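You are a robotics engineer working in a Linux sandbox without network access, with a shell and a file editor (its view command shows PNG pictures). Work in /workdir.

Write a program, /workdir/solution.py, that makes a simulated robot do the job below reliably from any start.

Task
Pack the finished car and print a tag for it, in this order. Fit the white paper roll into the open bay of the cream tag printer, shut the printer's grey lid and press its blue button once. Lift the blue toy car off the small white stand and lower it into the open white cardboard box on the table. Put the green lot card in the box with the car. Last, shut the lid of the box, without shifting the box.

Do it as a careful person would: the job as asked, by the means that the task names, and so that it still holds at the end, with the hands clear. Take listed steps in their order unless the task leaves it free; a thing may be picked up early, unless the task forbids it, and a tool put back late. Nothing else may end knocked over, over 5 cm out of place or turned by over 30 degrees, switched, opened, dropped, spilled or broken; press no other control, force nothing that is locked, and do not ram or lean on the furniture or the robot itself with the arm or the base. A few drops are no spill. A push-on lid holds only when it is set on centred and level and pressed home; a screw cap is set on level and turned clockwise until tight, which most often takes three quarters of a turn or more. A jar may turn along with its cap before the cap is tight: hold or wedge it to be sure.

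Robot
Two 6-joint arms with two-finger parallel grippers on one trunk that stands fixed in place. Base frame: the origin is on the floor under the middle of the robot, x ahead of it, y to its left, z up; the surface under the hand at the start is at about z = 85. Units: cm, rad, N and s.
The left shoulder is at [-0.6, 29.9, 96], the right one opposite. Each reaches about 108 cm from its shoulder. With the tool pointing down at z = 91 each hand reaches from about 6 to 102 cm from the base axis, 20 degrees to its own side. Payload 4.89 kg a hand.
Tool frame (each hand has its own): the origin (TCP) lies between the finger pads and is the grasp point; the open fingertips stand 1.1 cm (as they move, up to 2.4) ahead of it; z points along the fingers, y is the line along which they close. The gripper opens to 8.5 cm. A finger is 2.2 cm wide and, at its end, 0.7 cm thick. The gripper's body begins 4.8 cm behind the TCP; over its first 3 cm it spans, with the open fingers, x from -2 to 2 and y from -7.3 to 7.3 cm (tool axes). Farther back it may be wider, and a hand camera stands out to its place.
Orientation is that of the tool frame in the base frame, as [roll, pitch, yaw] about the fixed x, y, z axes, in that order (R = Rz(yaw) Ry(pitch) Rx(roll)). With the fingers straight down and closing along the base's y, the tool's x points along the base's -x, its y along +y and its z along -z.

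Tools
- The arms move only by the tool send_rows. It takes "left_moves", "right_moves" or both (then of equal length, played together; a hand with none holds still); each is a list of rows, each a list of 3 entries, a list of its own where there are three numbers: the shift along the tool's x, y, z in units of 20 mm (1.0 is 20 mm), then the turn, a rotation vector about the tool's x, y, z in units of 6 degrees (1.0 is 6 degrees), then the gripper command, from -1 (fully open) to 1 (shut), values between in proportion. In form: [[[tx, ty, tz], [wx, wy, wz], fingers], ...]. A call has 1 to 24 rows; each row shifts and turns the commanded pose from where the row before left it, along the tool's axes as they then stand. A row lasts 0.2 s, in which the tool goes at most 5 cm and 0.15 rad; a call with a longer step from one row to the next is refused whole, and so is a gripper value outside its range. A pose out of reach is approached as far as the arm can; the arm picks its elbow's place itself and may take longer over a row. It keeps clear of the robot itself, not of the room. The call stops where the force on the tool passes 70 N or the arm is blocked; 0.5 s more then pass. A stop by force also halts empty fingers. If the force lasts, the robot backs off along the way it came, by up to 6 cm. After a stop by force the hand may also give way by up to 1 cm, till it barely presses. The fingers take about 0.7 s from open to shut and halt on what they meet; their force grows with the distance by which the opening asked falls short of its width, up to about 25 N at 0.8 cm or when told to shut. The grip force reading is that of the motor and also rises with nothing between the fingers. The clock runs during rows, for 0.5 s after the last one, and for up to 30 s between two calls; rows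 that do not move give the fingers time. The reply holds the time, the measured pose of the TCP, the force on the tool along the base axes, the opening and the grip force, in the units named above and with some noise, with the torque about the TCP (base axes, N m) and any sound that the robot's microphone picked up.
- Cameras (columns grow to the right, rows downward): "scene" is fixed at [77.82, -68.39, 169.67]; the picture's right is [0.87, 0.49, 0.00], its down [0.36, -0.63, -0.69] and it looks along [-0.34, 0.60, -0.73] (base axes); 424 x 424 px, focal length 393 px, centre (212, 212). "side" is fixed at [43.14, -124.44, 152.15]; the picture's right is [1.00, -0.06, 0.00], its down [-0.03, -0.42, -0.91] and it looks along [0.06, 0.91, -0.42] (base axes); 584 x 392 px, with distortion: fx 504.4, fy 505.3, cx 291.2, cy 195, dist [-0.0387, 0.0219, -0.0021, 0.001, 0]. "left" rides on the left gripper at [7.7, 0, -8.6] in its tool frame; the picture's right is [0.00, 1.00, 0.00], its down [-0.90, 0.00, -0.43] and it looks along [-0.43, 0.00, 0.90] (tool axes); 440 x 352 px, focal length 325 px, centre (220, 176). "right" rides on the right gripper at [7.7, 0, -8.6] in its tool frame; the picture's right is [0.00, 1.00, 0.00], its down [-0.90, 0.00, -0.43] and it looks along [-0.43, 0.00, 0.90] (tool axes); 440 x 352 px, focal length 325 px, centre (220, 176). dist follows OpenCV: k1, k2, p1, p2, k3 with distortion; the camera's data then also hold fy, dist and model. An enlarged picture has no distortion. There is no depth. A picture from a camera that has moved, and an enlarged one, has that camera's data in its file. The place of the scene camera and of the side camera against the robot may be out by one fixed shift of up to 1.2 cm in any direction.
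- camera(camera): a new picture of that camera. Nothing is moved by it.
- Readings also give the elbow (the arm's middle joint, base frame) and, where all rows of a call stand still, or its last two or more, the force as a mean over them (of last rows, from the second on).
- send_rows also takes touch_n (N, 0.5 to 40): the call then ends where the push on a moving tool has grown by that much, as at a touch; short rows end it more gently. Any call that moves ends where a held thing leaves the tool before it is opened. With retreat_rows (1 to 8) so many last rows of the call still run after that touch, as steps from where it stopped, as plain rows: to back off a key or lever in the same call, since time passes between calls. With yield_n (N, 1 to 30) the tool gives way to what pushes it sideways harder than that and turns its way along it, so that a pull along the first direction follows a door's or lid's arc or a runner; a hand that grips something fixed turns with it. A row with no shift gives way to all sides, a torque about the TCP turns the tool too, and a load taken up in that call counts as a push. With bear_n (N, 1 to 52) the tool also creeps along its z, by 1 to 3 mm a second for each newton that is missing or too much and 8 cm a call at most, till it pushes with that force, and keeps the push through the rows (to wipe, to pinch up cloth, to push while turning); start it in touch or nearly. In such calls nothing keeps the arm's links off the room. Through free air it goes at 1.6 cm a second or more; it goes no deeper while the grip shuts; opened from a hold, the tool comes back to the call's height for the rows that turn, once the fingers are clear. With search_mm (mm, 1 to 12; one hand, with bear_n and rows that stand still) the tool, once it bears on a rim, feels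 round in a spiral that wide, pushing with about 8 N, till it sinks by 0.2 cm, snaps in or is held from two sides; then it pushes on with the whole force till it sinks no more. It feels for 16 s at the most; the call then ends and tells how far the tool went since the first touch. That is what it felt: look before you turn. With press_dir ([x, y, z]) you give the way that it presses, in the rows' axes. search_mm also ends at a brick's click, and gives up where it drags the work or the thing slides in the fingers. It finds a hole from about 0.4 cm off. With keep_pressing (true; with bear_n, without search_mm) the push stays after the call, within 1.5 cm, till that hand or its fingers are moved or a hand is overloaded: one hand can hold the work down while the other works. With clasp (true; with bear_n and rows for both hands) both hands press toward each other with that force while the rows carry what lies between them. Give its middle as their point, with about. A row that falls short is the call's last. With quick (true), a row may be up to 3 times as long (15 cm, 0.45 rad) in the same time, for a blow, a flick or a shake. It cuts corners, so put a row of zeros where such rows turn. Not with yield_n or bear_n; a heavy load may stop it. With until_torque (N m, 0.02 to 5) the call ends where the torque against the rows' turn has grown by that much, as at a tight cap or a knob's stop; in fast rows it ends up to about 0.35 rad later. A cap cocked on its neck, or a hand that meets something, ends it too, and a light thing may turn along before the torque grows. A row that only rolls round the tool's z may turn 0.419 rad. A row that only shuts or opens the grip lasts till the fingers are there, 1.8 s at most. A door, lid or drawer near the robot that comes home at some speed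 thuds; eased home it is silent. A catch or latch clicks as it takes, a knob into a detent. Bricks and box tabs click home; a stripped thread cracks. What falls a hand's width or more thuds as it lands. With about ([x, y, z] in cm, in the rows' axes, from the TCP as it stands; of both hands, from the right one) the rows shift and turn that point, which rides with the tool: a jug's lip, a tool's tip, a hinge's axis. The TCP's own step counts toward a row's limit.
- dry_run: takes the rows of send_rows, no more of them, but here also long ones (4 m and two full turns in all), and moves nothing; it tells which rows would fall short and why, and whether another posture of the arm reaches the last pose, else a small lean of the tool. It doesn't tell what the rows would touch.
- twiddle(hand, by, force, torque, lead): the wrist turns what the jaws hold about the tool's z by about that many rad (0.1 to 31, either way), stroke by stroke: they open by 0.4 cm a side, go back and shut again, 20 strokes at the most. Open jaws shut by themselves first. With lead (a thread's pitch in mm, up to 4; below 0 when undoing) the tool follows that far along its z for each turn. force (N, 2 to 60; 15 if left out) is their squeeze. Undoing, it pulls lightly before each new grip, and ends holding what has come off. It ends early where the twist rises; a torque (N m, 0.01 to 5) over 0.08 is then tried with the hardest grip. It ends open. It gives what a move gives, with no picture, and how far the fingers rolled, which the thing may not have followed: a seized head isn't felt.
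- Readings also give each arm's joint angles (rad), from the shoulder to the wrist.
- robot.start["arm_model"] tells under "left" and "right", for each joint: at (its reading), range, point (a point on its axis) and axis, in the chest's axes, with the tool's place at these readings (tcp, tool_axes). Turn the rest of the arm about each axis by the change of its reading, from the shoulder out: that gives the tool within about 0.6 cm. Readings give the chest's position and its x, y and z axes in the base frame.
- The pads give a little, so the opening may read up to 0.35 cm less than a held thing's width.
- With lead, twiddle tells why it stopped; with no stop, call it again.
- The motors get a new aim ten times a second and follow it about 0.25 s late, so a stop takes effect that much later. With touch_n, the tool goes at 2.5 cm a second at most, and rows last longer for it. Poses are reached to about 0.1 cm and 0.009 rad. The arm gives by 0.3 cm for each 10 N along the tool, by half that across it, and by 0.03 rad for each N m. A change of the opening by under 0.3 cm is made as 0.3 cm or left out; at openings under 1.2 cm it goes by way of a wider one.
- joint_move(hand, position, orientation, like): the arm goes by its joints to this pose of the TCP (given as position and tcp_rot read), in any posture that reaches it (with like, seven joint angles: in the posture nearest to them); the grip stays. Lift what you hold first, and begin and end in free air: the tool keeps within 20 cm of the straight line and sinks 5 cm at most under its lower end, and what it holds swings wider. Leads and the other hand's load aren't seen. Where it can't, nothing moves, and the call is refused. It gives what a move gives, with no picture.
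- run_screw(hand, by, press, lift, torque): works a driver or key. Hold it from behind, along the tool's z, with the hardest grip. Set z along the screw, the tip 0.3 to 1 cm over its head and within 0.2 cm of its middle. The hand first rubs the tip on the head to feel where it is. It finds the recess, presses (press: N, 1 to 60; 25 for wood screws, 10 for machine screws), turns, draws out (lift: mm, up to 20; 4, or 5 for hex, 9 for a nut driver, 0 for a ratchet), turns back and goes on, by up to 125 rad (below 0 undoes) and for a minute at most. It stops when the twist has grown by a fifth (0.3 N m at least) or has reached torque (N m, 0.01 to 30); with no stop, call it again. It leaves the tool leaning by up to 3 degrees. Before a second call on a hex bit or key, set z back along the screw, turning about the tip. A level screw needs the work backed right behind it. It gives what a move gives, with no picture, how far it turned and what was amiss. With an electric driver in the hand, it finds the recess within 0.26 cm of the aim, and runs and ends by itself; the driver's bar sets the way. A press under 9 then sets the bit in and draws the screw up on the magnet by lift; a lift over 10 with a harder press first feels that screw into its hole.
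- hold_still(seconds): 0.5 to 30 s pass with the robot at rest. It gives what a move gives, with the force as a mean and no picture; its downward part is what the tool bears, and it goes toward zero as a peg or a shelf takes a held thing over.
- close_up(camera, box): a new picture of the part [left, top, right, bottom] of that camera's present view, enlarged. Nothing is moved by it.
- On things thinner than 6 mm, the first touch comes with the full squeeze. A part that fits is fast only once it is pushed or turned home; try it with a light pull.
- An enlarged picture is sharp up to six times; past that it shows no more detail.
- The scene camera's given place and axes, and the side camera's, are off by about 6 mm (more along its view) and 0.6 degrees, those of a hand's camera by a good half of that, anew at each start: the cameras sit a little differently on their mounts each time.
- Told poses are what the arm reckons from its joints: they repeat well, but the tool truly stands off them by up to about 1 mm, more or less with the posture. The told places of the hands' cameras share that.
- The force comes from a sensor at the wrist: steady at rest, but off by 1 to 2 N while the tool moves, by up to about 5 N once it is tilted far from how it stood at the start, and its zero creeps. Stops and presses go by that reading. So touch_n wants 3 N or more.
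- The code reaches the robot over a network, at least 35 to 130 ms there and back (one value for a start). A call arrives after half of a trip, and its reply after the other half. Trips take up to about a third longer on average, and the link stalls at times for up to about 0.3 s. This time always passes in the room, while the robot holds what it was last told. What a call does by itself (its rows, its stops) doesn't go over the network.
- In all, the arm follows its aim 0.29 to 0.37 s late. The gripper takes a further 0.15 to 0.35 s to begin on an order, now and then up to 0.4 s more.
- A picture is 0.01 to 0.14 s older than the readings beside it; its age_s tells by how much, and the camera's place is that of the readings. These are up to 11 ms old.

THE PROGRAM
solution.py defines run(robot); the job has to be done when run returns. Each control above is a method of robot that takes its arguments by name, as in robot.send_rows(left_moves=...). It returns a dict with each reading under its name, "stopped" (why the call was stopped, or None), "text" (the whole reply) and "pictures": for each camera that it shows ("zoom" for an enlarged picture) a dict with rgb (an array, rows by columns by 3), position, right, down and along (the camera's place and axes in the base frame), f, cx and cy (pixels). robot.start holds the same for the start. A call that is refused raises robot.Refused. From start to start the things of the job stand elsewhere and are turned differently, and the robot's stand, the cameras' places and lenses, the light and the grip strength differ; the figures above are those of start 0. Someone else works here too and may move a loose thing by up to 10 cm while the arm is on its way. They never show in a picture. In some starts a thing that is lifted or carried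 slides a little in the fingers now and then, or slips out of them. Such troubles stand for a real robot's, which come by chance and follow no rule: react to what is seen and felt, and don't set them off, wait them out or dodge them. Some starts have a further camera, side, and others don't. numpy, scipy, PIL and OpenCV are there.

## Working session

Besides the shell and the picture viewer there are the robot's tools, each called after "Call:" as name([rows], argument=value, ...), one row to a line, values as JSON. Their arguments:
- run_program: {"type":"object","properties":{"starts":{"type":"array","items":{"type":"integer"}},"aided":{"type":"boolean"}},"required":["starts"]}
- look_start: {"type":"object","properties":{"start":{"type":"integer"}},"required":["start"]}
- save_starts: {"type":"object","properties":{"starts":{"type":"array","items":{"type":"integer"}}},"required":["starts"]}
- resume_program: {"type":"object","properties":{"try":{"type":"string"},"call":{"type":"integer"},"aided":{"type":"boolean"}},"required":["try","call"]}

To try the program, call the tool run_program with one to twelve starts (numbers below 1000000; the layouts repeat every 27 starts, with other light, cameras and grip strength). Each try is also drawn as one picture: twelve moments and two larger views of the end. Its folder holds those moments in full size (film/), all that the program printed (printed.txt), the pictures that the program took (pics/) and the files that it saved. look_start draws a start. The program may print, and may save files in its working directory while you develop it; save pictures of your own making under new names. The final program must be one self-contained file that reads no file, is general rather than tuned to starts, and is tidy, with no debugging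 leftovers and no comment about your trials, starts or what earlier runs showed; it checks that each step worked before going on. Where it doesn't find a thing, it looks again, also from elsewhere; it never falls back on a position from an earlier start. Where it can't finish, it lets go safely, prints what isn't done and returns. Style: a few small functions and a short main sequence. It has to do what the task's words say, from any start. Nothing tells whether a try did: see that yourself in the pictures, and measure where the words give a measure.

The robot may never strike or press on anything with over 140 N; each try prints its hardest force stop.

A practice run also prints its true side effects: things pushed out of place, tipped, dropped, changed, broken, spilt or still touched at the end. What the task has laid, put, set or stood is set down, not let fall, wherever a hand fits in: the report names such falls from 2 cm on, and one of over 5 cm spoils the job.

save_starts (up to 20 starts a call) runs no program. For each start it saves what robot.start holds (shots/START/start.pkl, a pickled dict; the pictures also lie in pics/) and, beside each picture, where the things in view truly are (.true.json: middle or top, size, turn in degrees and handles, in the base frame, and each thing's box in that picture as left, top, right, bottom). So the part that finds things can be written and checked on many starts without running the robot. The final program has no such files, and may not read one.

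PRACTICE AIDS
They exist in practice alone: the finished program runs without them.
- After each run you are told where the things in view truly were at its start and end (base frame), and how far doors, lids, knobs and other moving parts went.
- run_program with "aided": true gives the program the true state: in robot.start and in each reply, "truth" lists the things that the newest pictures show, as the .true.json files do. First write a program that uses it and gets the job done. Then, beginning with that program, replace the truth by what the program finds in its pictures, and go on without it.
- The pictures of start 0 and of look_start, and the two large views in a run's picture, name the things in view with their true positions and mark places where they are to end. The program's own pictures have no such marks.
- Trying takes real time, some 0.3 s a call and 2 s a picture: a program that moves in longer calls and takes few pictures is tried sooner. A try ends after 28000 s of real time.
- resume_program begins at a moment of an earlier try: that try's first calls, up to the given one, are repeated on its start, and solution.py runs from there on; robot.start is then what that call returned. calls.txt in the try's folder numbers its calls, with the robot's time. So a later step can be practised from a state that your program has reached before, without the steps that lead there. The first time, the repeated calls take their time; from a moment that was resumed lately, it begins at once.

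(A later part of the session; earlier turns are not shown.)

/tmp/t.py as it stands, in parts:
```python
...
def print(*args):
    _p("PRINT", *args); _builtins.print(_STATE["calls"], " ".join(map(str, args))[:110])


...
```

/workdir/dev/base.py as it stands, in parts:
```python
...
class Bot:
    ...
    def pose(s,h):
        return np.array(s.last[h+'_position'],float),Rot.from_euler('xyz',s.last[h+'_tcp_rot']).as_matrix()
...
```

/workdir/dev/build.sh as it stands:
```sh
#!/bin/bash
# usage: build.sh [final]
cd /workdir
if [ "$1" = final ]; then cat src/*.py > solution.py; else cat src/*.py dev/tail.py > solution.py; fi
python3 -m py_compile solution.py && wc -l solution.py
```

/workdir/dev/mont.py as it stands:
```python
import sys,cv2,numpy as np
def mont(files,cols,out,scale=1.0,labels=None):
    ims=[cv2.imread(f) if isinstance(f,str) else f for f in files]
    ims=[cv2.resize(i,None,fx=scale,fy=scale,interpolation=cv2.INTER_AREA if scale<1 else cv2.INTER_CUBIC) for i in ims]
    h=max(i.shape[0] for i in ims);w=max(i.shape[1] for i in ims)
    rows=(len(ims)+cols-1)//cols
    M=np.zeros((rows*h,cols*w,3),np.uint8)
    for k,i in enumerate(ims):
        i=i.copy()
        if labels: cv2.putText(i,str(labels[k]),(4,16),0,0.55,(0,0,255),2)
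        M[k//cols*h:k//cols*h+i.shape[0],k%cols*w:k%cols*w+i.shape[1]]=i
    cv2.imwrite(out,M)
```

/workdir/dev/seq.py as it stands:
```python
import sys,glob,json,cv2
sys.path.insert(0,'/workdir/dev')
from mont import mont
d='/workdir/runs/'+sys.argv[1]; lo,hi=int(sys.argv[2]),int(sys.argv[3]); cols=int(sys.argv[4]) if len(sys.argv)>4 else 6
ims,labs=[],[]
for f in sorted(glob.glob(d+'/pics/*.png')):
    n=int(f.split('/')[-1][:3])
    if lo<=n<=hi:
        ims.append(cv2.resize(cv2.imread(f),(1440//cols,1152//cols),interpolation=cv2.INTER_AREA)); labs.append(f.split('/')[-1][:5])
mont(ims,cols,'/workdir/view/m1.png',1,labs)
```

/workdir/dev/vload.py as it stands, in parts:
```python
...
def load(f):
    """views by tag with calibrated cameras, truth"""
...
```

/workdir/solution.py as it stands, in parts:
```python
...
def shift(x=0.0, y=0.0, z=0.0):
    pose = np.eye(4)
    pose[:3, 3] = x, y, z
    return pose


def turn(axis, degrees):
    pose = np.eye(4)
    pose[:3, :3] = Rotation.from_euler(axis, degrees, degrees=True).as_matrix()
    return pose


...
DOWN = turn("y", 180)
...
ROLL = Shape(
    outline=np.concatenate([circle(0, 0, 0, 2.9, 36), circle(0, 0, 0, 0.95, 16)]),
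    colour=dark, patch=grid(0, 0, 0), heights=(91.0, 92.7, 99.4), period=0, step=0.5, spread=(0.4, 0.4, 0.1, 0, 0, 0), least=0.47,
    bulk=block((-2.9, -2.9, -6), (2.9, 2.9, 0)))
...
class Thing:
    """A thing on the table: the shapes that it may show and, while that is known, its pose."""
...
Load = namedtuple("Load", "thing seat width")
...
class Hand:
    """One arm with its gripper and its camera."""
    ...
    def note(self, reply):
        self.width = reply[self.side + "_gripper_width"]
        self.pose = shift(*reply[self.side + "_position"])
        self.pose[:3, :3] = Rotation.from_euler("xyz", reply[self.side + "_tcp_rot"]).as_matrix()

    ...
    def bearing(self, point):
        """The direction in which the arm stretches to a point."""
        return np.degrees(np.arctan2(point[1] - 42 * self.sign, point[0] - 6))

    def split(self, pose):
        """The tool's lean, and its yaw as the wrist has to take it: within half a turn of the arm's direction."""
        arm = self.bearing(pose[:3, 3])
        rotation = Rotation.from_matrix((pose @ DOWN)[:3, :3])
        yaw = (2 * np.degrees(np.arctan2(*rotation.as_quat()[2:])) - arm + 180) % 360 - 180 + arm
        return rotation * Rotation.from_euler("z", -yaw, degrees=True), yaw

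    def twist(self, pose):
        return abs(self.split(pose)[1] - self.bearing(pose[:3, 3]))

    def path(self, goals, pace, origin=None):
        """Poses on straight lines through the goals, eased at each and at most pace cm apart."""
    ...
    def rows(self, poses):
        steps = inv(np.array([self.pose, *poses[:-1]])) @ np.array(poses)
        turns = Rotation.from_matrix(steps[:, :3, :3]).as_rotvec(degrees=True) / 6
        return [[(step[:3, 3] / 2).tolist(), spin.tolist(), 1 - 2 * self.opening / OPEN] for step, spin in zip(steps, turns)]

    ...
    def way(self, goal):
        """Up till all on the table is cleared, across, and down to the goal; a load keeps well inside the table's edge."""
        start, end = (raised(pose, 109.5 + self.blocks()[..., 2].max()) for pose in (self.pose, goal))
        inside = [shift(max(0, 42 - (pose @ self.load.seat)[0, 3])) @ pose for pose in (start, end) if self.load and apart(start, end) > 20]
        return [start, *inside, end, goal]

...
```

```bash
cd /workdir && python3 dev/seq.py 069_start1058 0 47 8; cut -c1-170 runs/069_start1058/calls.txt | sed -n 110,333p | awk '{printf "%s:%s:%s ", $1,$2,substr($4,1,4)}'
```

```text
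110:144.3:send 111:144.3:came 112:146.9:send 113:147.0:dry_ 114:151.7:send 115:151.9:came 116:152.0:dry_ 117:155.1:send 118:155.2:came 119:155.3:dry_ 120:157.8:send 121:157.9:came 122:161.2:send 123:162.8:dry_ 124:163.3:dry_ 125:167.2:send 126:167.6:came 127:169.7:send 128:169.8:came 129:173.8:send 130:175.9:send 131:177.4:send 132:178.9:dry_ 133:184.4:send 134:188.5:send 135:191.8:send 136:191.9:came 137:192.0:came 138:194.0:send 139:197.5:send 140:199.7:send 141:201.2:send 142:202.7:send 143:208.3:send 144:210.2:send 145:211.3:send 146:216.5:send 147:218.8:send 148:222.6:send 149:223.7:send 150:225.0:send 151:227.1:send 152:228.4:send 153:230.0:send 154:230.0:came 155:232.0:send 156:234.2:send 157:238.7:send 158:243.6:send 159:245.8:send 160:247.2:send 161:248.9:send 162:251.6:send 163:251.7:came 164:253.8:send 165:256.3:send 166:258.9:send 167:260.2:send 168:262.1:send 169:264.4:send 170:264.5:came 171:269.7:send 172:269.8:dry_ 173:275.3:send 174:278.0:send 175:278.1:came 176:278.3:dry_ 177:283.8:send 178:289.1:send 179:289.2:came 180:289.6:dry_ 181:293.7:send 182:293.8:came 183:296.0:send 184:296.1:came 185:300.3:send 186:302.4:send 187:304.1:send 188:305.9:send 189:307.2:send 190:309.4:send 191:312.9:send 192:314.8:send 193:316.3:send 194:317.3:send 195:318.8:send 196:319.7:send 197:321.2:send 198:321.3:dry_ 199:326.8:send 200:326.9:came 201:327.0:dry_ 202:331.2:send 203:331.2:came 204:331.4:dry_ 205:334.1:send 206:334.2:came 207:334.3:dry_ 208:337.1:send 209:337.1:came 210:337.2:dry_ 211:341.6:send 212:341.6:came 213:344.2:send 214:344.3:dry_ 215:348.4:send 216:348.5:came 217:348.6:dry_ 218:351.4:send 219:351.4:came 220:351.6:dry_ 221:354.3:send 222:354.3:came 223:358.5:send 224:361.1:send 225:361.2:dry_ 226:366.7:send 227:369.4:send 228:369.5:came 229:369.7:dry_ 230:375.2:send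 231:380.5:send 232:380.6:came 233:380.9:dry_ 234:385.0:send 235:385.1:came 236:387.3:send 237:387.4:came 238:392.0:send 239:394.2:send 240:395.6:send 241:399.1:send 242:399.2:dry_ 243:404.8:send 244:407.5:send 245:407.5:dry_ 246:412.1:send 247:412.1:came 248:412.2:came 249:412.4:came 250:412.7:dry_ 251:413.8:send 252:413.9:came 253:417.2:send 254:417.3:came 255:423.1:send 256:424.6:send 257:426.6:send 258:427.9:send 259:432.6:send 260:433.9:send 261:438.4:send 262:438.5:dry_ 263:442.6:send 264:442.7:came 265:444.6:send 266:444.7:dry_ 267:450.2:send 268:451.5:send 269:451.6:came 270:451.7:dry_ 271:457.3:send 272:462.6:send 273:462.6:came 274:468.4:send 275:471.1:send 276:471.2:dry_ 277:475.1:send 278:475.2:came 279:475.3:dry_ 280:479.8:send 281:479.9:came 282:481.8:send 283:487.3:send 284:490.6:send 285:490.7:came 286:495.2:send 287:496.8:send 288:499.3:send 289:499.4:dry_ 290:499.4:dry_ 291:504.9:send 292:510.5:send 293:515.0:send 294:515.1:dry_ 295:520.6:send 296:523.1:send 297:523.1:came 298:523.3:came 299:523.4:came 300:523.5:dry_ 301:524.6:send 302:524.7:came 303:526.9:send 304:526.9:came 305:532.4:send 306:534.7:send 307:536.5:send 308:540.4:send 309:542.1:send 310:547.6:send 311:548.6:send 312:548.8:dry_ 313:554.3:send 314:555.6:send 315:555.7:came 316:556.1:dry_ 317:558.0:send 318:562.3:send 319:567.0:send 320:572.6:send 321:573.5:send 322:575.6:send 323:577.0:send 324:578.7:send 325:578.8:dry_ 326:583.7:send 327:583.8:came 328:589.3:send 329:590.4:send 330:591.9:send 331:592.8:send 332:594.4:send 333:595.3:send 
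```

View /workdir/view/m1.png

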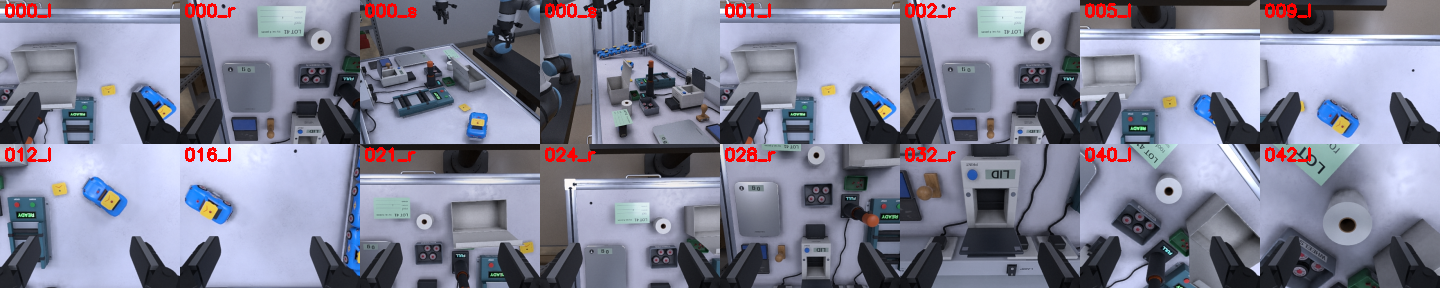

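```bash
cd /workdir && python3 dev/seq.py 069_start1058 43 330 8; cat dev/tail.py
```

```text
# ---- development logging (not part of the final program) ----
import pickle as _pickle, traceback as _traceback, builtins as _builtins, sys as _sys, time as _time
np.set_printoptions(precision=2, suppress=True, linewidth=170)
_TRUTH, _PICS, _STATE, _HANDS = {}, [], {"calls": 0, "t": 0}, {}
_LOG = open("log.txt", "w")


def _p(*args):
    _builtins.print(f"[{_STATE['calls']}]", *args, file=_LOG, flush=True)


def print(*args):
    _p("PRINT", *args); _builtins.print(_STATE["calls"], " ".join(map(str, args))[:110])


def _true_pose(name):
    T = _TRUTH
    tp = lambda t, z=None, dy=0: shift(*t["centre"][:2], t["centre"][2] if z is None else z) @ turn("z", t.get("yaw", 0) + dy)
    try:
        if name == "roll": return shift(*T["tag roll"]["centre"]) @ shift(z=3)
        if name == "lying": return tp(T["tag roll"])
        if name == "printer": return shift(*T["print button"]["centre"][:2], 93.9)
        if name == "car": return tp(T["toy car"], None, 90) @ shift(1.87, 0, 2.7)
        if name == "card": return tp(T["lot card"])
        if name == "box": return tp(T["toy box"], 93.7) @ shift(0, 5.6, 0)
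        if name == "screwdriver": return shift(*T["cordless screwdriver"]["centre"][:2], 105)
    except KeyError:
        return None


def _name(shape):
    for n, S in ("roll", ROLL), ("lying", LYING_ROLL), ("printer", PRINTER), ("car", CAR), ("card", CARD), ("card", FLAT_CARD), ("card", CARD_REST), ("screwdriver", DRIVER):
        if shape is S: return n
    return "box"


def _log(tag, shape, pose, quality):
    n = _name(shape); P = _true_pose(n)
    if pose is None: return _p(f"{tag} {n}: none")
    e = "" if P is None else f"err {(inv(P) @ pose)[:3, 3]} {(heading(inv(P) @ pose) + shape.period / 2) % max(shape.period, 1e-6) - shape.period / 2:.1f}"
    _p(f"{tag} {n} q {quality:.2f} at {pose[:3, 3]} {heading(pose):.0f} {e}")


_find, _fit, _share, _sight, _reseat, _touch, _see, _attempt, _by_room = find, fit, share, Thing.sight, Hand.reseat, Hand.touch, Hand.see, attempt, by_room
_NAMES = {"roll": "tag roll", "car": "toy car", "card": "lot card"}
_MIDDLE = {"roll": (0, 0, -3), "car": (-1.87, 0, -2.7), "card": (0, 0, 0)}


def find(shape, views, *a, **k):
    r = _find(shape, views, *a, **k)
    if _sys._getframe(1).f_code.co_name != "sight": _log("find", shape, *r)
    else: _STATE["found"] = r[1]
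    return r


def fit(*a):
    r = _fit(*a)
    if _sys._getframe(1).f_code.co_name != "find": _STATE["fit"] = r[1]
    return r


def share(colour, points, views):
    r = _share(colour, points, views)
    if np.ndim(r) == 0: _p("share", colour.__name__, round(float(r), 3))
    return r


def by_room(options, room, enough=2.5):
    r = _by_room(options, room, enough)
    _p("room", len(r), "of", len(options), round(room(r[0]), 2) if r else None)
    return r


def _s(self, *views):
    _STATE["found"] = 0
    try:
        pose = _sight(self, *views)
    except Mishap:
        _p("lost", self.name, _STATE["fit"], _STATE["found"]); raise
    _log(_sys._getframe(1).f_code.co_name + f" (other {_STATE['found']:.2f})", self.shape, pose, _STATE["fit"])
    return pose


def _r(self, outline, views):
    before = self.load.seat
    try:
        _reseat(self, outline, views)
    finally:
        D = self.load.seat @ inv(before); n = self.load.thing.name
        mid = apply(self.pose @ self.load.seat, _MIDDLE[n]); true = _TRUTH.get(_NAMES[n], {})
        _p(f"reseat {n} q {_STATE['fit']:.2f} by {D[:3, 3]} pivot {np.degrees(np.arctan2(D[0, 2], D[0, 0])):.1f} middle err {(mid - true.get('centre', mid)) @ self.pose[:3, :3]} tilt {np.degrees(np.arccos(abs((self.pose @ self.load.seat)[2, 2]))):.0f} true {true.get('tilt')}")


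def _t(self, goal, force):
    r = _touch(self, goal, force); _p("touch short", round(r, 2)); return r


def _v(self, *a, **k):
    v = _see(self, *a, **k)
    _PICS[-1].update(pose=v.pose, hidden=np.packbits(v.hidden), hand_pose=self.pose, seat=self.load and self.load.seat, other=(self.other.pose, self.other.width, self.other.load and self.other.load.seat))
    return v


_lib = look_into_box


def look_into_box(bench, *a):
    v = _lib(bench, *a); _log(f"BOXMEAN{len(a)} lid {bench.lid} true {_TRUTH.get('box lid', {}).get('now')}", bench.box.shape, bench.box.pose, 0); return v


def attempt(robot, bench, act, *a):
    _p("==", act.__name__, "t", _STATE["t"], "cpu", round(_time.process_time(), 1)); _HANDS.update(left=bench.left, right=bench.right)
    return _attempt(robot, bench, act, *a)


Thing.sight, Hand.reseat, Hand.touch, Hand.see = _s, _r, _t, _v


class _Spy:
    def __init__(self, robot):
        self.robot, self.start, self.Refused, self.shown, self.seats = robot, robot.start, robot.Refused, {}, {}
        self.take(robot.start, "start")

    def take(self, reply, what):
        truth = reply.get("truth") or []
        _STATE["t"] = reply.get("t", _STATE["t"])
        held = {_NAMES[h.load.thing.name]: h for h in _HANDS.values() if h.load}
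        for t in truth if isinstance(truth, list) else truth["things"]:
            if t.get("centre", t.get("top"))[1] > 70: continue
            _TRUTH[t["name"]] = t
            if t["name"] in ("car roof", "parts tray") or any(w in t["name"] for w in ("wheel", "screw ", " screw", "cord")) and "driver" not in t["name"]: continue
            if t["name"] in held:
                s = held[t["name"]].side
                if s + "_position" in reply:
                    local = (np.array(t["centre"]) - reply[s + "_position"]) @ Rotation.from_euler("xyz", reply[s + "_tcp_rot"]).as_matrix()
                    old = self.seats.get((t["name"], s))
                    if old is None or abs(local - old).max() > 0.2:
                        self.seats[t["name"], s] = local
                        _p(f"t={reply.get('t')} SEAT {t['name']} {s} {local} z {t['centre'][2]} tilt {t.get('tilt')} w {reply[s + '_gripper_width']}", "" if old is None else "SLID")
                continue
            for s in ("left", "right"): self.seats.pop((t["name"], s), None)
            key = [*t.get("centre", t.get("top")), t.get("tilt", 0) / 10, t.get("now", 0) / 6 if "lid" in t["name"] else 0]
            old = self.shown.setdefault(t["name"], key)
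            if max(abs(a - b) for a, b in zip(key, old)) > (0.05 if t["name"] == "toy box" else 0.25):
                self.shown[t["name"]] = key
                _p(f"t={reply.get('t')} TRUTH {t['name']} {key[:3]} by {np.linalg.norm(np.subtract(key[:3], old[:3])):.1f} yaw {t.get('yaw')} tilt {t.get('tilt')} now {t.get('now')}")
        text = reply.get("text", "")
        heard = [l for l in text.split("\n") if l.startswith("heard")]
        if reply.get("stopped") or heard:
            _p(f"t={reply.get('t')} {what} stopped={(reply.get('stopped') or '').replace('the force on the tool changed by as much as was asked', 'TOUCH').split('; the commanded')[0][:170]} {heard} w={reply.get('left_gripper_width')},{reply.get('right_gripper_width')}")
        if what == "dry_run" and "every row is in reach" not in text: _p("DRY", text.replace("\n", " | ")[:300])
        if what == "send_rows" and "short" in text: _p("SHORT", [l for l in text.split("\n") if "short" in l])
        for name, pic in (reply.get("pictures") or {}).items():
            _PICS.append(dict(call=_STATE["calls"], hand=name, pic=pic, truth=dict(_TRUTH)))
        return reply

    def __getattr__(self, name):
        def call(**args):
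            _STATE["calls"] += 1
            return self.take(getattr(self.robot, name)(**args), name)
        return call


_run = run


def run(robot):
    try:
        _run(_Spy(robot))
    except Exception:
        _p(_traceback.format_exc()[-900:]); _builtins.print('EXC', _STATE['calls'], _traceback.format_exc().strip().split('\n')[-1][:160])
    _p("end t", _STATE["t"])
    _pickle.dump(_PICS, open("pics.pkl", "wb"))


def _resumed(robot):
    pics = {s: robot.camera(camera=s)["pictures"][s] for s in ("left", "right")}
    robot.start = dict(robot.start, pictures=pics)
    return Bench(robot)
```

View /workdir/view/m1.png

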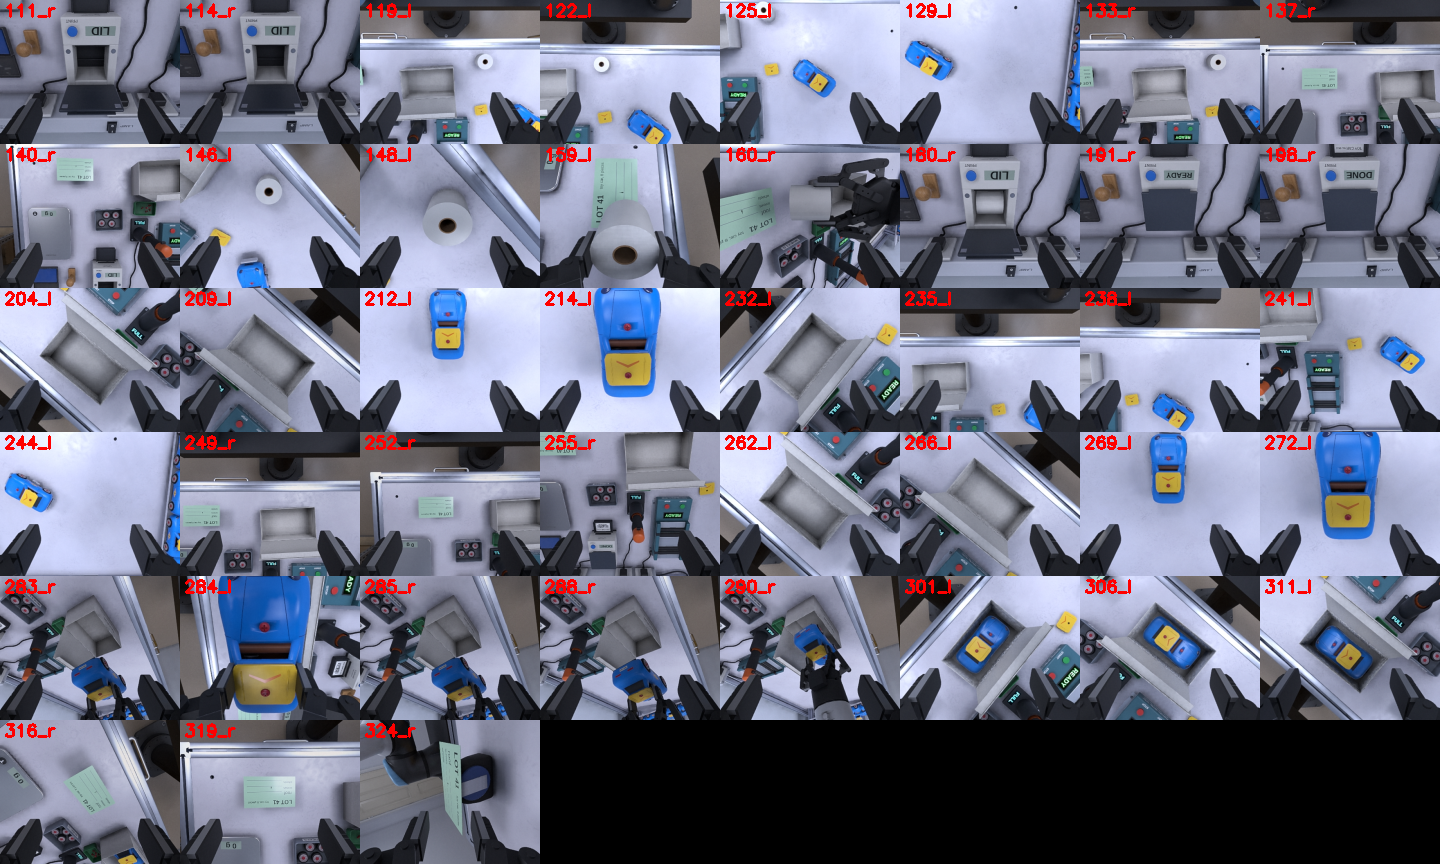

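View /workdir/runs/069_start1058/film.png

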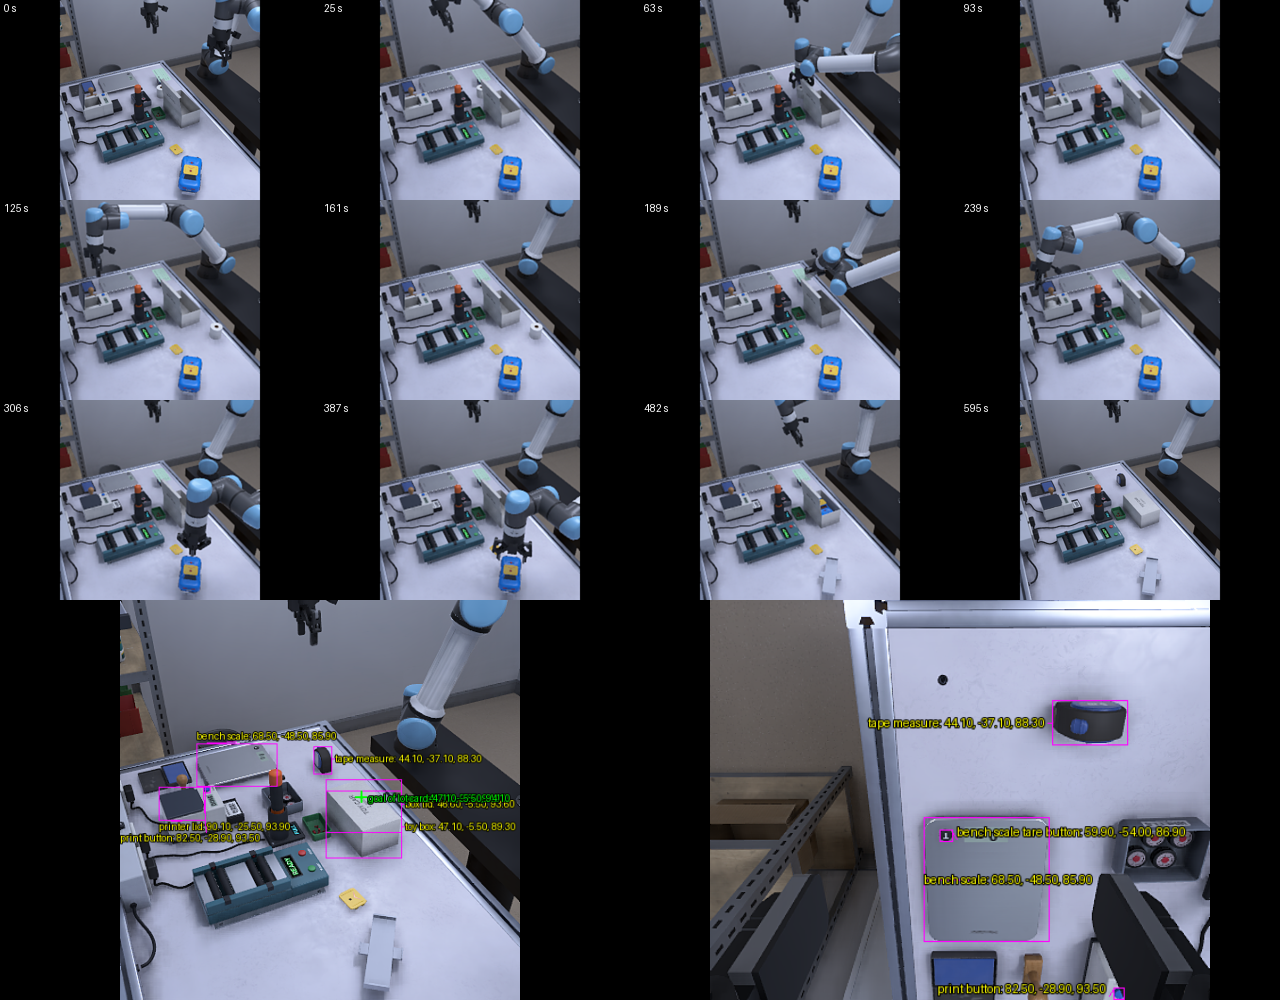

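```bash
cd /workdir && dev/build.sh
```

```text
1198 solution.py
```

Call:
run_program(starts=[1058], aided=true)

```text
start 1058: the program ran to its end; ended at 392 s after 188 calls; force stops 0; side effects: none; picture: runs/070_start1058/film.png
truly, at the start (base frame, cm): tag roll middle [49.1, -25.5, 88.0], turned -140.0 degrees; printer lid middle [94.1, -25.5, 98.4], turned to 80.0 degrees (shut 0.0, open 105.0); print button middle [82.5, -28.9, 93.5], slid to -0.0 (shut 0.0, open 0.3); toy car middle [63.7, 34.2, 91.5], turned -35.0 degrees; toy box middle [46.9, -5.5, 89.3], turned -87.0 degrees; lot card middle [43.9, -37.0, 91.7], turned -90.0 degrees; box lid middle [53.5, -5.2, 99.8], turned to 100.0 degrees (shut 0.0, open 150.0); tape measure middle [44.0, -37.0, 88.3], turned -90.0 degrees; direction switch middle [66.5, -11.5, 103.9], slid to -0.5 (shut -0.5, open 0.5); bench scale tare button middle [59.9, -54.0, 86.9], slid to -0.0 (shut 0.0, open 0.2); spare wheel middle [60.7, -25.3, 86.0], turned -47.0 degrees; spare wheel middle [64.1, -27.2, 86.0], turned -71.0 degrees; parts tray middle [62.5, -24.5, 86.8], turned -88.0 degrees; bench scale middle [68.5, -48.5, 85.9], turned -90.0 degrees; spare wheel middle [60.8, -21.5, 86.0], turned -82.0 degrees; cordless screwdriver middle [68.5, -11.5, 97.5], turned -90.0 degrees
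truly, at the end (base frame, cm): tag roll middle [89.1, -25.6, 89.2], turned 180.0 degrees; printer lid middle [90.1, -25.5, 93.9], turned to -0.0 degrees (shut 0.0, open 105.0); print button middle [82.5, -28.9, 93.5], slid to -0.0 (shut 0.0, open 0.3); toy car middle [46.4, -5.5, 88.9], turned -178.0 degrees; toy box middle [47.0, -5.5, 89.3], turned -87.0 degrees; lot card middle [50.7, -5.3, 88.9], turned 92.0 degrees; box lid middle [46.4, -5.6, 93.6], turned to -0.0 degrees (shut 0.0, open 150.0); tape measure middle [44.0, -37.1, 88.3], turned -90.0 degrees; bench scale tare button middle [59.9, -54.0, 86.9], slid to -0.0 (shut 0.0, open 0.2); bench scale middle [68.5, -48.5, 85.9], turned -90.0 degrees
truly, parts that move: printer lid turns from 0 (shut) to 105 (open) degrees: 80 at the start, -0 to 80 on the way, -0 at the end; print button slides from 0 (shut) to 3 (open) mm: -0 at the start, -0 to 2.4 on the way, -0 at the end; box lid turns from 0 (shut) to 150 (open) degrees: 100 at the start, -0 to 101.1 on the way, -0 at the end; direction switch slides from -5 (shut) to 5 (open) mm: -5 at the start, -5 to -5 on the way, -5 at the end; bench scale tare button slides from 0 (shut) to 2 (open) mm: -0 at the start, -0 to -0 on the way, -0 at the end; front right wheel turns from 0 (shut) to 360 (open) degrees: 0 at the start, -0.1 to 0.2 on the way, 0.2 at the end; rear right wheel turns from 0 (shut) to 360 (open) degrees: 0 at the start, 0 to 0 on the way, 0 at the end; lamp switch turns from -12 (shut) to 12 (open) degrees: -12 at the start, -12 to -12 on the way, -12 at the end
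188 All done.
```

```bash
cd /workdir && cat src/*.py > solution.py && cat >> solution.py <<'EOF'


def run(robot):
    np.set_printoptions(precision=2, suppress=True, linewidth=170)
    s = robot.start
    print({k: s[k] for k in s if k.startswith("left_")})
    print([ (t["name"], t.get("centre"), t.get("tilt")) for t in (s.get("truth") or []) if "roll" in t["name"]])
    left = Hand.__new__(Hand)
    left.robot, left.side, left.sign, left.opening, left.load, left.clicks = robot, "left", 1, 0, None, 0
    left.note(s)
    left.load = Load(Thing("roll", ROLL), shift(z=-0.5) @ DOWN, 5.7)
    print("twist", left.twist(left.pose), left.split(left.pose)[1], left.bearing(left.pose[:3, 3]))
    giving = turn("x", -45) @ turn("z", 90) @ DOWN @ shift(z=-2.5)
    for middle in (shift(48, -28, 103), shift(48, -22, 108)):
        poses = left.path(left.way(middle @ giving), 30)
        poses = poses[::-(len(poses) // 24 + 1)][::-1]
        print([p[:3, 3].round(0).tolist() for p in poses])
        print(robot.dry_run(left_moves=left.rows(poses))["text"][:700])
    print(robot.start["arm_model"]["left"] if "arm_model" in robot.start else None)
EOF
```

```text
(no output)
```

Call:
resume_program(try="runs/069_start1058", call=38, aided=true)

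```text
start 1058: the program ran to its end; ended at 68 s after 2 calls; force stops 0; side effects: tag roll is still touched; picture: runs/071_start1058/film.png
truly, at the start (base frame, cm): tag roll middle [49.1, -25.5, 88.0], turned -140.0 degrees; printer lid middle [94.1, -25.5, 98.4], turned to 80.0 degrees (shut 0.0, open 105.0); print button middle [82.5, -28.9, 93.5], slid to -0.0 (shut 0.0, open 0.3); toy car middle [63.7, 34.2, 91.5], turned -35.0 degrees; toy box middle [46.9, -5.5, 89.3], turned -87.0 degrees; lot card middle [43.9, -37.0, 91.7], turned -90.0 degrees; box lid middle [53.5, -5.2, 99.8], turned to 100.0 degrees (shut 0.0, open 150.0); tape measure middle [44.0, -37.0, 88.3], turned -90.0 degrees; direction switch middle [66.5, -11.5, 103.9], slid to -0.5 (shut -0.5, open 0.5); bench scale tare button middle [59.9, -54.0, 86.9], slid to -0.0 (shut 0.0, open 0.2); spare wheel middle [60.7, -25.3, 86.0], turned -47.0 degrees; spare wheel middle [64.1, -27.2, 86.0], turned -71.0 degrees; parts tray middle [62.5, -24.5, 86.8], turned -88.0 degrees; bench scale middle [68.5, -48.5, 85.9], turned -90.0 degrees; spare wheel middle [60.8, -21.5, 86.0], turned -82.0 degrees; cordless screwdriver middle [68.5, -11.5, 97.5], turned -90.0 degrees
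truly, at the end (base frame, cm): tag roll middle [50.6, -25.6, 88.5], turned -140.0 degrees; printer lid middle [94.1, -25.5, 98.4], turned to 80.0 degrees (shut 0.0, open 105.0); print button middle [82.5, -28.9, 93.5], slid to -0.0 (shut 0.0, open 0.3); toy car middle [63.7, 34.2, 91.5], turned -35.0 degrees; toy box middle [46.9, -5.5, 89.3], turned -87.0 degrees; lot card middle [43.9, -37.0, 91.7], turned -90.0 degrees; box lid middle [53.5, -5.2, 99.8], turned to 100.0 degrees (shut 0.0, open 150.0); spare wheel middle [60.7, -25.3, 86.0], turned -47.0 degrees; spare wheel middle [60.8, -21.5, 86.0], turned -82.0 degrees; parts tray middle [62.5, -24.5, 86.8], turned -88.0 degrees; tape measure middle [44.0, -37.0, 88.3], turned -90.0 degrees; spare wheel middle [64.1, -27.2, 86.0], turned -71.0 degrees; spare wheel middle [64.3, -23.1, 86.0], turned -58.0 degrees; parts tray middle [58.2, -10.0, 86.2], turned -92.0 degrees; top drawer middle [45.6, -31.2, 69.9], slid to 0.0 (shut 0.0, open 38.0); cordless screwdriver middle [68.5, -11.5, 97.5], turned -90.0 degrees
truly, parts that move: printer lid turns from 0 (shut) to 105 (open) degrees: 80 at the start, 80 to 80 on the way, 80 at the end; print button slides from 0 (shut) to 3 (open) mm: -0 at the start, -0 to -0 on the way, -0 at the end; box lid turns from 0 (shut) to 150 (open) degrees: 100 at the start, 100 to 100 on the way, 100 at the end; direction switch slides from -5 (shut) to 5 (open) mm: -5 at the start, -5 to -5 on the way, -5 at the end; bench scale tare button slides from 0 (shut) to 2 (open) mm: -0 at the start, -0 to -0 on the way, -0 at the end; front right wheel turns from 0 (shut) to 360 (open) degrees: 0 at the start, 0 to 0 on the way, 0 at the end; rear left wheel turns from 0 (shut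) to 360 (open) degrees: 0 at the start, 0 to 0 on the way, 0 at the end; rear right wheel turns from 0 (shut) to 360 (open) degrees: 0 at the start, 0 to 0 on the way, 0 at the end
{'left_position': [50.62, -25.57, 90.95], 'left_tcp_rot': [3.14, 0.005, -2.353], 'left_contact_force': [-0.2, -0.3, -1.1], 'left_torque': [0.01, -0.03, -0.02], 'left_gripper_width': 5.76, 'left_grip_force': 40.5, 'left_joint angles': [0.822, 0.845, 0.0, 0.958, 1.801, 1.576, 1.611], 'left_elbow': [27.1, 18.2, 124.22]}
[('tag roll', [50.6, -25.6, 88.5], 0)]
twist 101.74439239711705 45.18325893706309 -56.561133460053966
[[51.0, -26.0, 103.0], [51.0, -26.0, 115.0], [51.0, -26.0, 115.0], [51.0, -26.0, 115.0], [50.0, -26.0, 115.0], [50.0, -26.0, 115.0], [50.0, -26.0, 115.0], [50.0, -26.0, 115.0], [50.0, -26.0, 115.0], [49.0, -26.0, 115.0], [49.0, -26.0, 115.0], [49.0, -26.0, 115.0], [49.0, -26.0, 115.0], [49.0, -26.0, 115.0], [48.0, -26.0, 115.0], [48.0, -26.0, 115.0], [48.0, -26.0, 115.0], [48.0, -26.0, 115.0], [48.0, -26.0, 115.0], [48.0, -26.0, 105.0]]
every row is in reach
[[51.0, -26.0, 103.0], [51.0, -26.0, 115.0], [51.0, -26.0, 115.0], [51.0, -25.0, 115.0], [50.0, -25.0, 115.0], [50.0, -25.0, 115.0], [50.0, -24.0, 115.0], [50.0, -24.0, 115.0], [50.0, -24.0, 115.0], [49.0, -23.0, 115.0], [49.0, -23.0, 115.0], [49.0, -22.0, 115.0], [49.0, -22.0, 115.0], [49.0, -21.0, 115.0], [48.0, -21.0, 115.0], [48.0, -21.0, 115.0], [48.0, -20.0, 115.0], [48.0, -20.0, 115.0], [48.0, -20.0, 115.0], [48.0, -20.0, 110.0]]
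every row is in reach
{'at': [0.52395, -0.08186, 0.0, 1.41738, 1.33605, 1.5701, 0.52308], 'range': [[-2.96706, 2.96706], [-1.65806, 1.95477], [0.0, 0.0], [0.03491, 2.86234], [-1.15192, 4.76475], [-2.96706, 2.96706], [-3.05433, 3.05433]], 'point': [[6.0, 42.0, 0.0], [-0.9, 30.05, 0.0], [-0.9, 30.05, 0.0], [2.64, 43.13, 42.36], [35.65, 24.06, 51.49], [29.29, 13.06, 51.49], [37.95, 8.05, 41.5]], 'axis': [[0.0, 0.0, -1.0], [0.5004, 0.8658, 0.0], [0.0, 0.0, 0.0], [0.5004, 0.8658, 0.0], [-0.5004, -0.8658, 0.0], [0.8658, -0.5004, 0.0004], [0.0, 0.0008, 1.0]], 'slides': [False, False, False, False, False, False, False], 'tcp': [37.95, 8.04, 27.29], 'tool_axes': [[-1.0, 0.001, 0.0], [0.001, 1.0, -0.0008], [0.0, -0.0008, -1.0]]}
```

```bash
cd /workdir && cat > solution.py <<'EOF'
def run(robot):
    print(robot.start["text"][:1500])
EOF
```

```text
(no output)
```

Call:
resume_program(try="runs/069_start1058", call=39)

```text
start 1058: the program ran to its end; ended at 70 s after 0 calls; force stops 0; side effects: tag roll is still touched; picture: runs/072_start1058/film.png
truly, at the start (base frame, cm): tag roll middle [49.1, -25.5, 88.0], turned -140.0 degrees; printer lid middle [94.1, -25.5, 98.4], turned to 80.0 degrees (shut 0.0, open 105.0); print button middle [82.5, -28.9, 93.5], slid to -0.0 (shut 0.0, open 0.3); toy car middle [63.7, 34.2, 91.5], turned -35.0 degrees; toy box middle [46.9, -5.5, 89.3], turned -87.0 degrees; lot card middle [43.9, -37.0, 91.7], turned -90.0 degrees; box lid middle [53.5, -5.2, 99.8], turned to 100.0 degrees (shut 0.0, open 150.0); tape measure middle [44.0, -37.0, 88.3], turned -90.0 degrees; direction switch middle [66.5, -11.5, 103.9], slid to -0.5 (shut -0.5, open 0.5); bench scale tare button middle [59.9, -54.0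, 86.9], slid to -0.0 (shut 0.0, open 0.2); spare wheel middle [60.7, -25.3, 86.0], turned -47.0 degrees; spare wheel middle [64.1, -27.2, 86.0], turned -71.0 degrees; parts tray middle [62.5, -24.5, 86.8], turned -88.0 degrees; bench scale middle [68.5, -48.5, 85.9], turned -90.0 degrees; spare wheel middle [60.8, -21.5, 86.0], turned -82.0 degrees; cordless screwdriver middle [68.5, -11.5, 97.5], turned -90.0 degrees
truly, at the end (base frame, cm): tag roll middle [50.6, -25.6, 88.5], turned -140.0 degrees; printer lid middle [94.1, -25.5, 98.4], turned to 80.0 degrees (shut 0.0, open 105.0); print button middle [82.5, -28.9, 93.5], slid to -0.0 (shut 0.0, open 0.3); toy car middle [63.7, 34.2, 91.5], turned -35.0 degrees; toy box middle [46.9, -5.5, 89.3], turned -87.0 degrees; lot card middle [43.9, -37.0, 91.7], turned -90.0 degrees; box lid middle [53.5, -5.2, 99.8], turned to 100.0 degrees (shut 0.0, open 150.0); spare wheel middle [60.7, -25.3, 86.0], turned -47.0 degrees; spare wheel middle [60.8, -21.5, 86.0], turned -82.0 degrees; parts tray middle [62.5, -24.5, 86.8], turned -88.0 degrees; tape measure middle [44.0, -37.0, 88.3], turned -90.0 degrees; spare wheel middle [64.1, -27.2, 86.0], turned -71.0 degrees; spare wheel middle [64.3, -23.1, 86.0], turned -58.0 degrees; parts tray middle [58.2, -10.0, 86.2], turned -92.0 degrees; top drawer middle [45.6, -31.2, 69.9], slid to 0.0 (shut 0.0, open 38.0); cordless screwdriver middle [68.5, -11.5, 97.5], turned -90.0 degrees
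truly, parts that move: printer lid turns from 0 (shut) to 105 (open) degrees: 80 at the start, 80 to 80 on the way, 80 at the end; print button slides from 0 (shut) to 3 (open) mm: -0 at the start, -0 to -0 on the way, -0 at the end; box lid turns from 0 (shut) to 150 (open) degrees: 100 at the start, 100 to 100 on the way, 100 at the end; direction switch slides from -5 (shut) to 5 (open) mm: -5 at the start, -5 to -5 on the way, -5 at the end; bench scale tare button slides from 0 (shut) to 2 (open) mm: -0 at the start, -0 to -0 on the way, -0 at the end; top drawer slides from 0 (shut) to 380 (open) mm: 0 at the start, 0 to 0 on the way, 0 at the end
left hand would fall short: row 2 (row 2: joint 3 at its end (1 is at the shoulder); short by 0.5 cm and 0.0 rad; another posture of the arm reaches the last pose)
```

```bash
cd /workdir && cat > solution.py <<'EOF'
def run(robot):
    s = robot.start
    print(s["stopped"], s["left_position"], s["left_gripper_width"], s["left_contact_force"], [l for l in s["text"].split("\n") if "heard" in l])
    print([(t["name"], t.get("centre"), t.get("tilt")) for t in (s.get("truth") or []) if "roll" in t["name"]])
EOF
python3 - <<'EOF'
import glob, json, numpy as np
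out={}
for d in sorted(glob.glob('/workdir/shots/*')):
    n=d.split('/')[-1]
    if not n.isdigit(): continue
    for f in glob.glob(d+'/pics/*.true.json')+glob.glob(d+'/*.true.json'):
        T=json.load(open(f)); T=T if isinstance(T,list) else T.get('things',[])
        for t in T:
            if t['name']=='tag roll':
                c=t.get('centre') or t.get('middle'); out[int(n)%27]=(c[:2], round(float(np.hypot(c[0]-6,c[1]-42)),1))
print(sorted(out.items(), key=lambda kv:-kv[1][1])[:10], len(out))
EOF
```

```text
[(10, ([41.0, -30.2], 80.2)), (5, ([49.1, -25.5], 80.1)), (16, ([45.6, -26.8], 79.4)), (12, ([46.4, -25.5], 78.7)), (23, ([37.8, -28.0], 76.9)), (9, ([49.7, -21.3], 76.9)), (2, ([45.8, -23.6], 76.7)), (4, ([46.9, -21.1], 75.2)), (20, ([47.7, -19.6], 74.4)), (3, ([47.9, -18.2], 73.3))] 27
```

Call:
resume_program(try="runs/069_start1058", call=87, aided=true)

```text
start 1058: the program ran to its end; ended at 105 s after 0 calls; force stops 0; side effects: none; picture: runs/073_start1058/film.png
truly, at the start (base frame, cm): tag roll middle [49.1, -25.5, 88.0], turned -140.0 degrees; printer lid middle [94.1, -25.5, 98.4], turned to 80.0 degrees (shut 0.0, open 105.0); print button middle [82.5, -28.9, 93.5], slid to -0.0 (shut 0.0, open 0.3); toy car middle [63.7, 34.2, 91.5], turned -35.0 degrees; toy box middle [46.9, -5.5, 89.3], turned -87.0 degrees; lot card middle [43.9, -37.0, 91.7], turned -90.0 degrees; box lid middle [53.5, -5.2, 99.8], turned to 100.0 degrees (shut 0.0, open 150.0); tape measure middle [44.0, -37.0, 88.3], turned -90.0 degrees; direction switch middle [66.5, -11.5, 103.9], slid to -0.5 (shut -0.5, open 0.5); bench scale tare button middle [59.9, -54.0, 86.9], slid to -0.0 (shut 0.0, open 0.2); spare wheel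 middle [60.7, -25.3, 86.0], turned -47.0 degrees; spare wheel middle [64.1, -27.2, 86.0], turned -71.0 degrees; parts tray middle [62.5, -24.5, 86.8], turned -88.0 degrees; bench scale middle [68.5, -48.5, 85.9], turned -90.0 degrees; spare wheel middle [60.8, -21.5, 86.0], turned -82.0 degrees; cordless screwdriver middle [68.5, -11.5, 97.5], turned -90.0 degrees
truly, at the end (base frame, cm): tag roll middle [40.9, 14.8, 88.0], turned 68.0 degrees; printer lid middle [94.1, -25.5, 98.4], turned to 80.0 degrees (shut 0.0, open 105.0); print button middle [82.5, -28.9, 93.5], slid to -0.0 (shut 0.0, open 0.3); toy car middle [63.7, 34.2, 91.5], turned -35.0 degrees; toy box middle [46.9, -5.5, 89.3], turned -87.0 degrees; lot card middle [43.9, -37.0, 91.7], turned -90.0 degrees; box lid middle [53.5, -5.2, 99.8], turned to 100.0 degrees (shut 0.0, open 150.0); car roof middle [61.0, 16.4, 85.3], turned -80.0 degrees; start button middle [66.9, 6.5, 88.7], slid to -0.0 (shut 0.0, open 0.3); stop button middle [66.9, 0.5, 88.7], slid to -0.0 (shut 0.0, open 0.3); car roof middle [64.7, 35.6, 94.1], turned -35.0 degrees; parts tray middle [58.2, -10.0, 86.2], turned -92.0 degrees; tape measure middle [44.0, -37.0, 88.3], turned -90.0 degrees; direction switch middle [66.5, -11.5, 103.9], slid to -0.5 (shut -0.5, open 0.5); cordless screwdriver middle [68.5, -11.5, 97.5], turned -90.0 degrees; bench scale tare button middle [59.9, -54.0, 86.9], slid to -0.0 (shut 0.0, open 0.2)
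truly, parts that move: printer lid turns from 0 (shut) to 105 (open) degrees: 80 at the start, 80 to 80 on the way, 80 at the end; print button slides from 0 (shut) to 3 (open) mm: -0 at the start, -0 to -0 on the way, -0 at the end; box lid turns from 0 (shut) to 150 (open) degrees: 100 at the start, 100 to 100 on the way, 100 at the end; direction switch slides from -5 (shut) to 5 (open) mm: -5 at the start, -5 to -5 on the way, -5 at the end; bench scale tare button slides from 0 (shut) to 2 (open) mm: -0 at the start, -0 to -0 on the way, -0 at the end; top drawer slides from 0 (shut) to 380 (open) mm: 0 at the start, 0 to 0 on the way, 0 at the end; start button slides from 0 (shut) to 3 (open) mm: -0 at the start, -0 to -0 on the way, -0 at the end; stop button slides from 0 (shut) to 3 (open) mm: -0 at the start, -0 to -0 on the way, -0 at the end
None [40.15, 15.01, 98.79] 1.28 [0.0, 0.1, 0.3] []
[('tag roll', [40.9, 14.8, 88.0], 0)]
```

```bash
cd /workdir && python3 - <<'EOF'
import sys,glob,cv2
sys.path.insert(0,'/workdir/dev')
from mont import mont
ims,labs=[],[]
for run,sel in (('069_start1057',slice(10,26)),('069_start1054',slice(29,53))):
    fs=sorted(glob.glob(f'/workdir/runs/{run}/pics/*.png'))
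    for f in fs[sel]:
        ims.append(cv2.resize(cv2.imread(f),(180,144),interpolation=cv2.INTER_AREA)); labs.append(run[-2:]+':'+f.split('/')[-1][:5])
mont(ims,8,'/workdir/view/m1.png',1,labs)
EOF
grep -n "def hand_over_roll" -A6 src/*.py
```

```text
src/f_steps.py:52:def hand_over_roll(bench):
src/f_steps.py-53-    """The left hand holds the roll out aslant, and the right takes it by its end faces."""
src/f_steps.py-54-    left, right, points = bench.left, bench.right, bench.obstacles()
src/f_steps.py-55-    giving, taking = turn("x", -45) @ turn("z", 90) @ DOWN @ shift(z=-2.5), turn("x", 45) @ END_GRIP
src/f_steps.py-56-    swept = [shift(z=up) @ pose @ shift(z=-back) for pose in (giving, taking) for up in (0, 5, 10) for back in (0, 8)]
src/f_steps.py-57-    middles = [shift(x, y, z) for z in (98, 103, 108, 113) for y in (-28, -34, -22) for x in (48, 42, 54)]
src/f_steps.py-58-    middles = by_room(middles, lambda middle: clearance(middle @ swept, solids(OPEN), points), 4)
```

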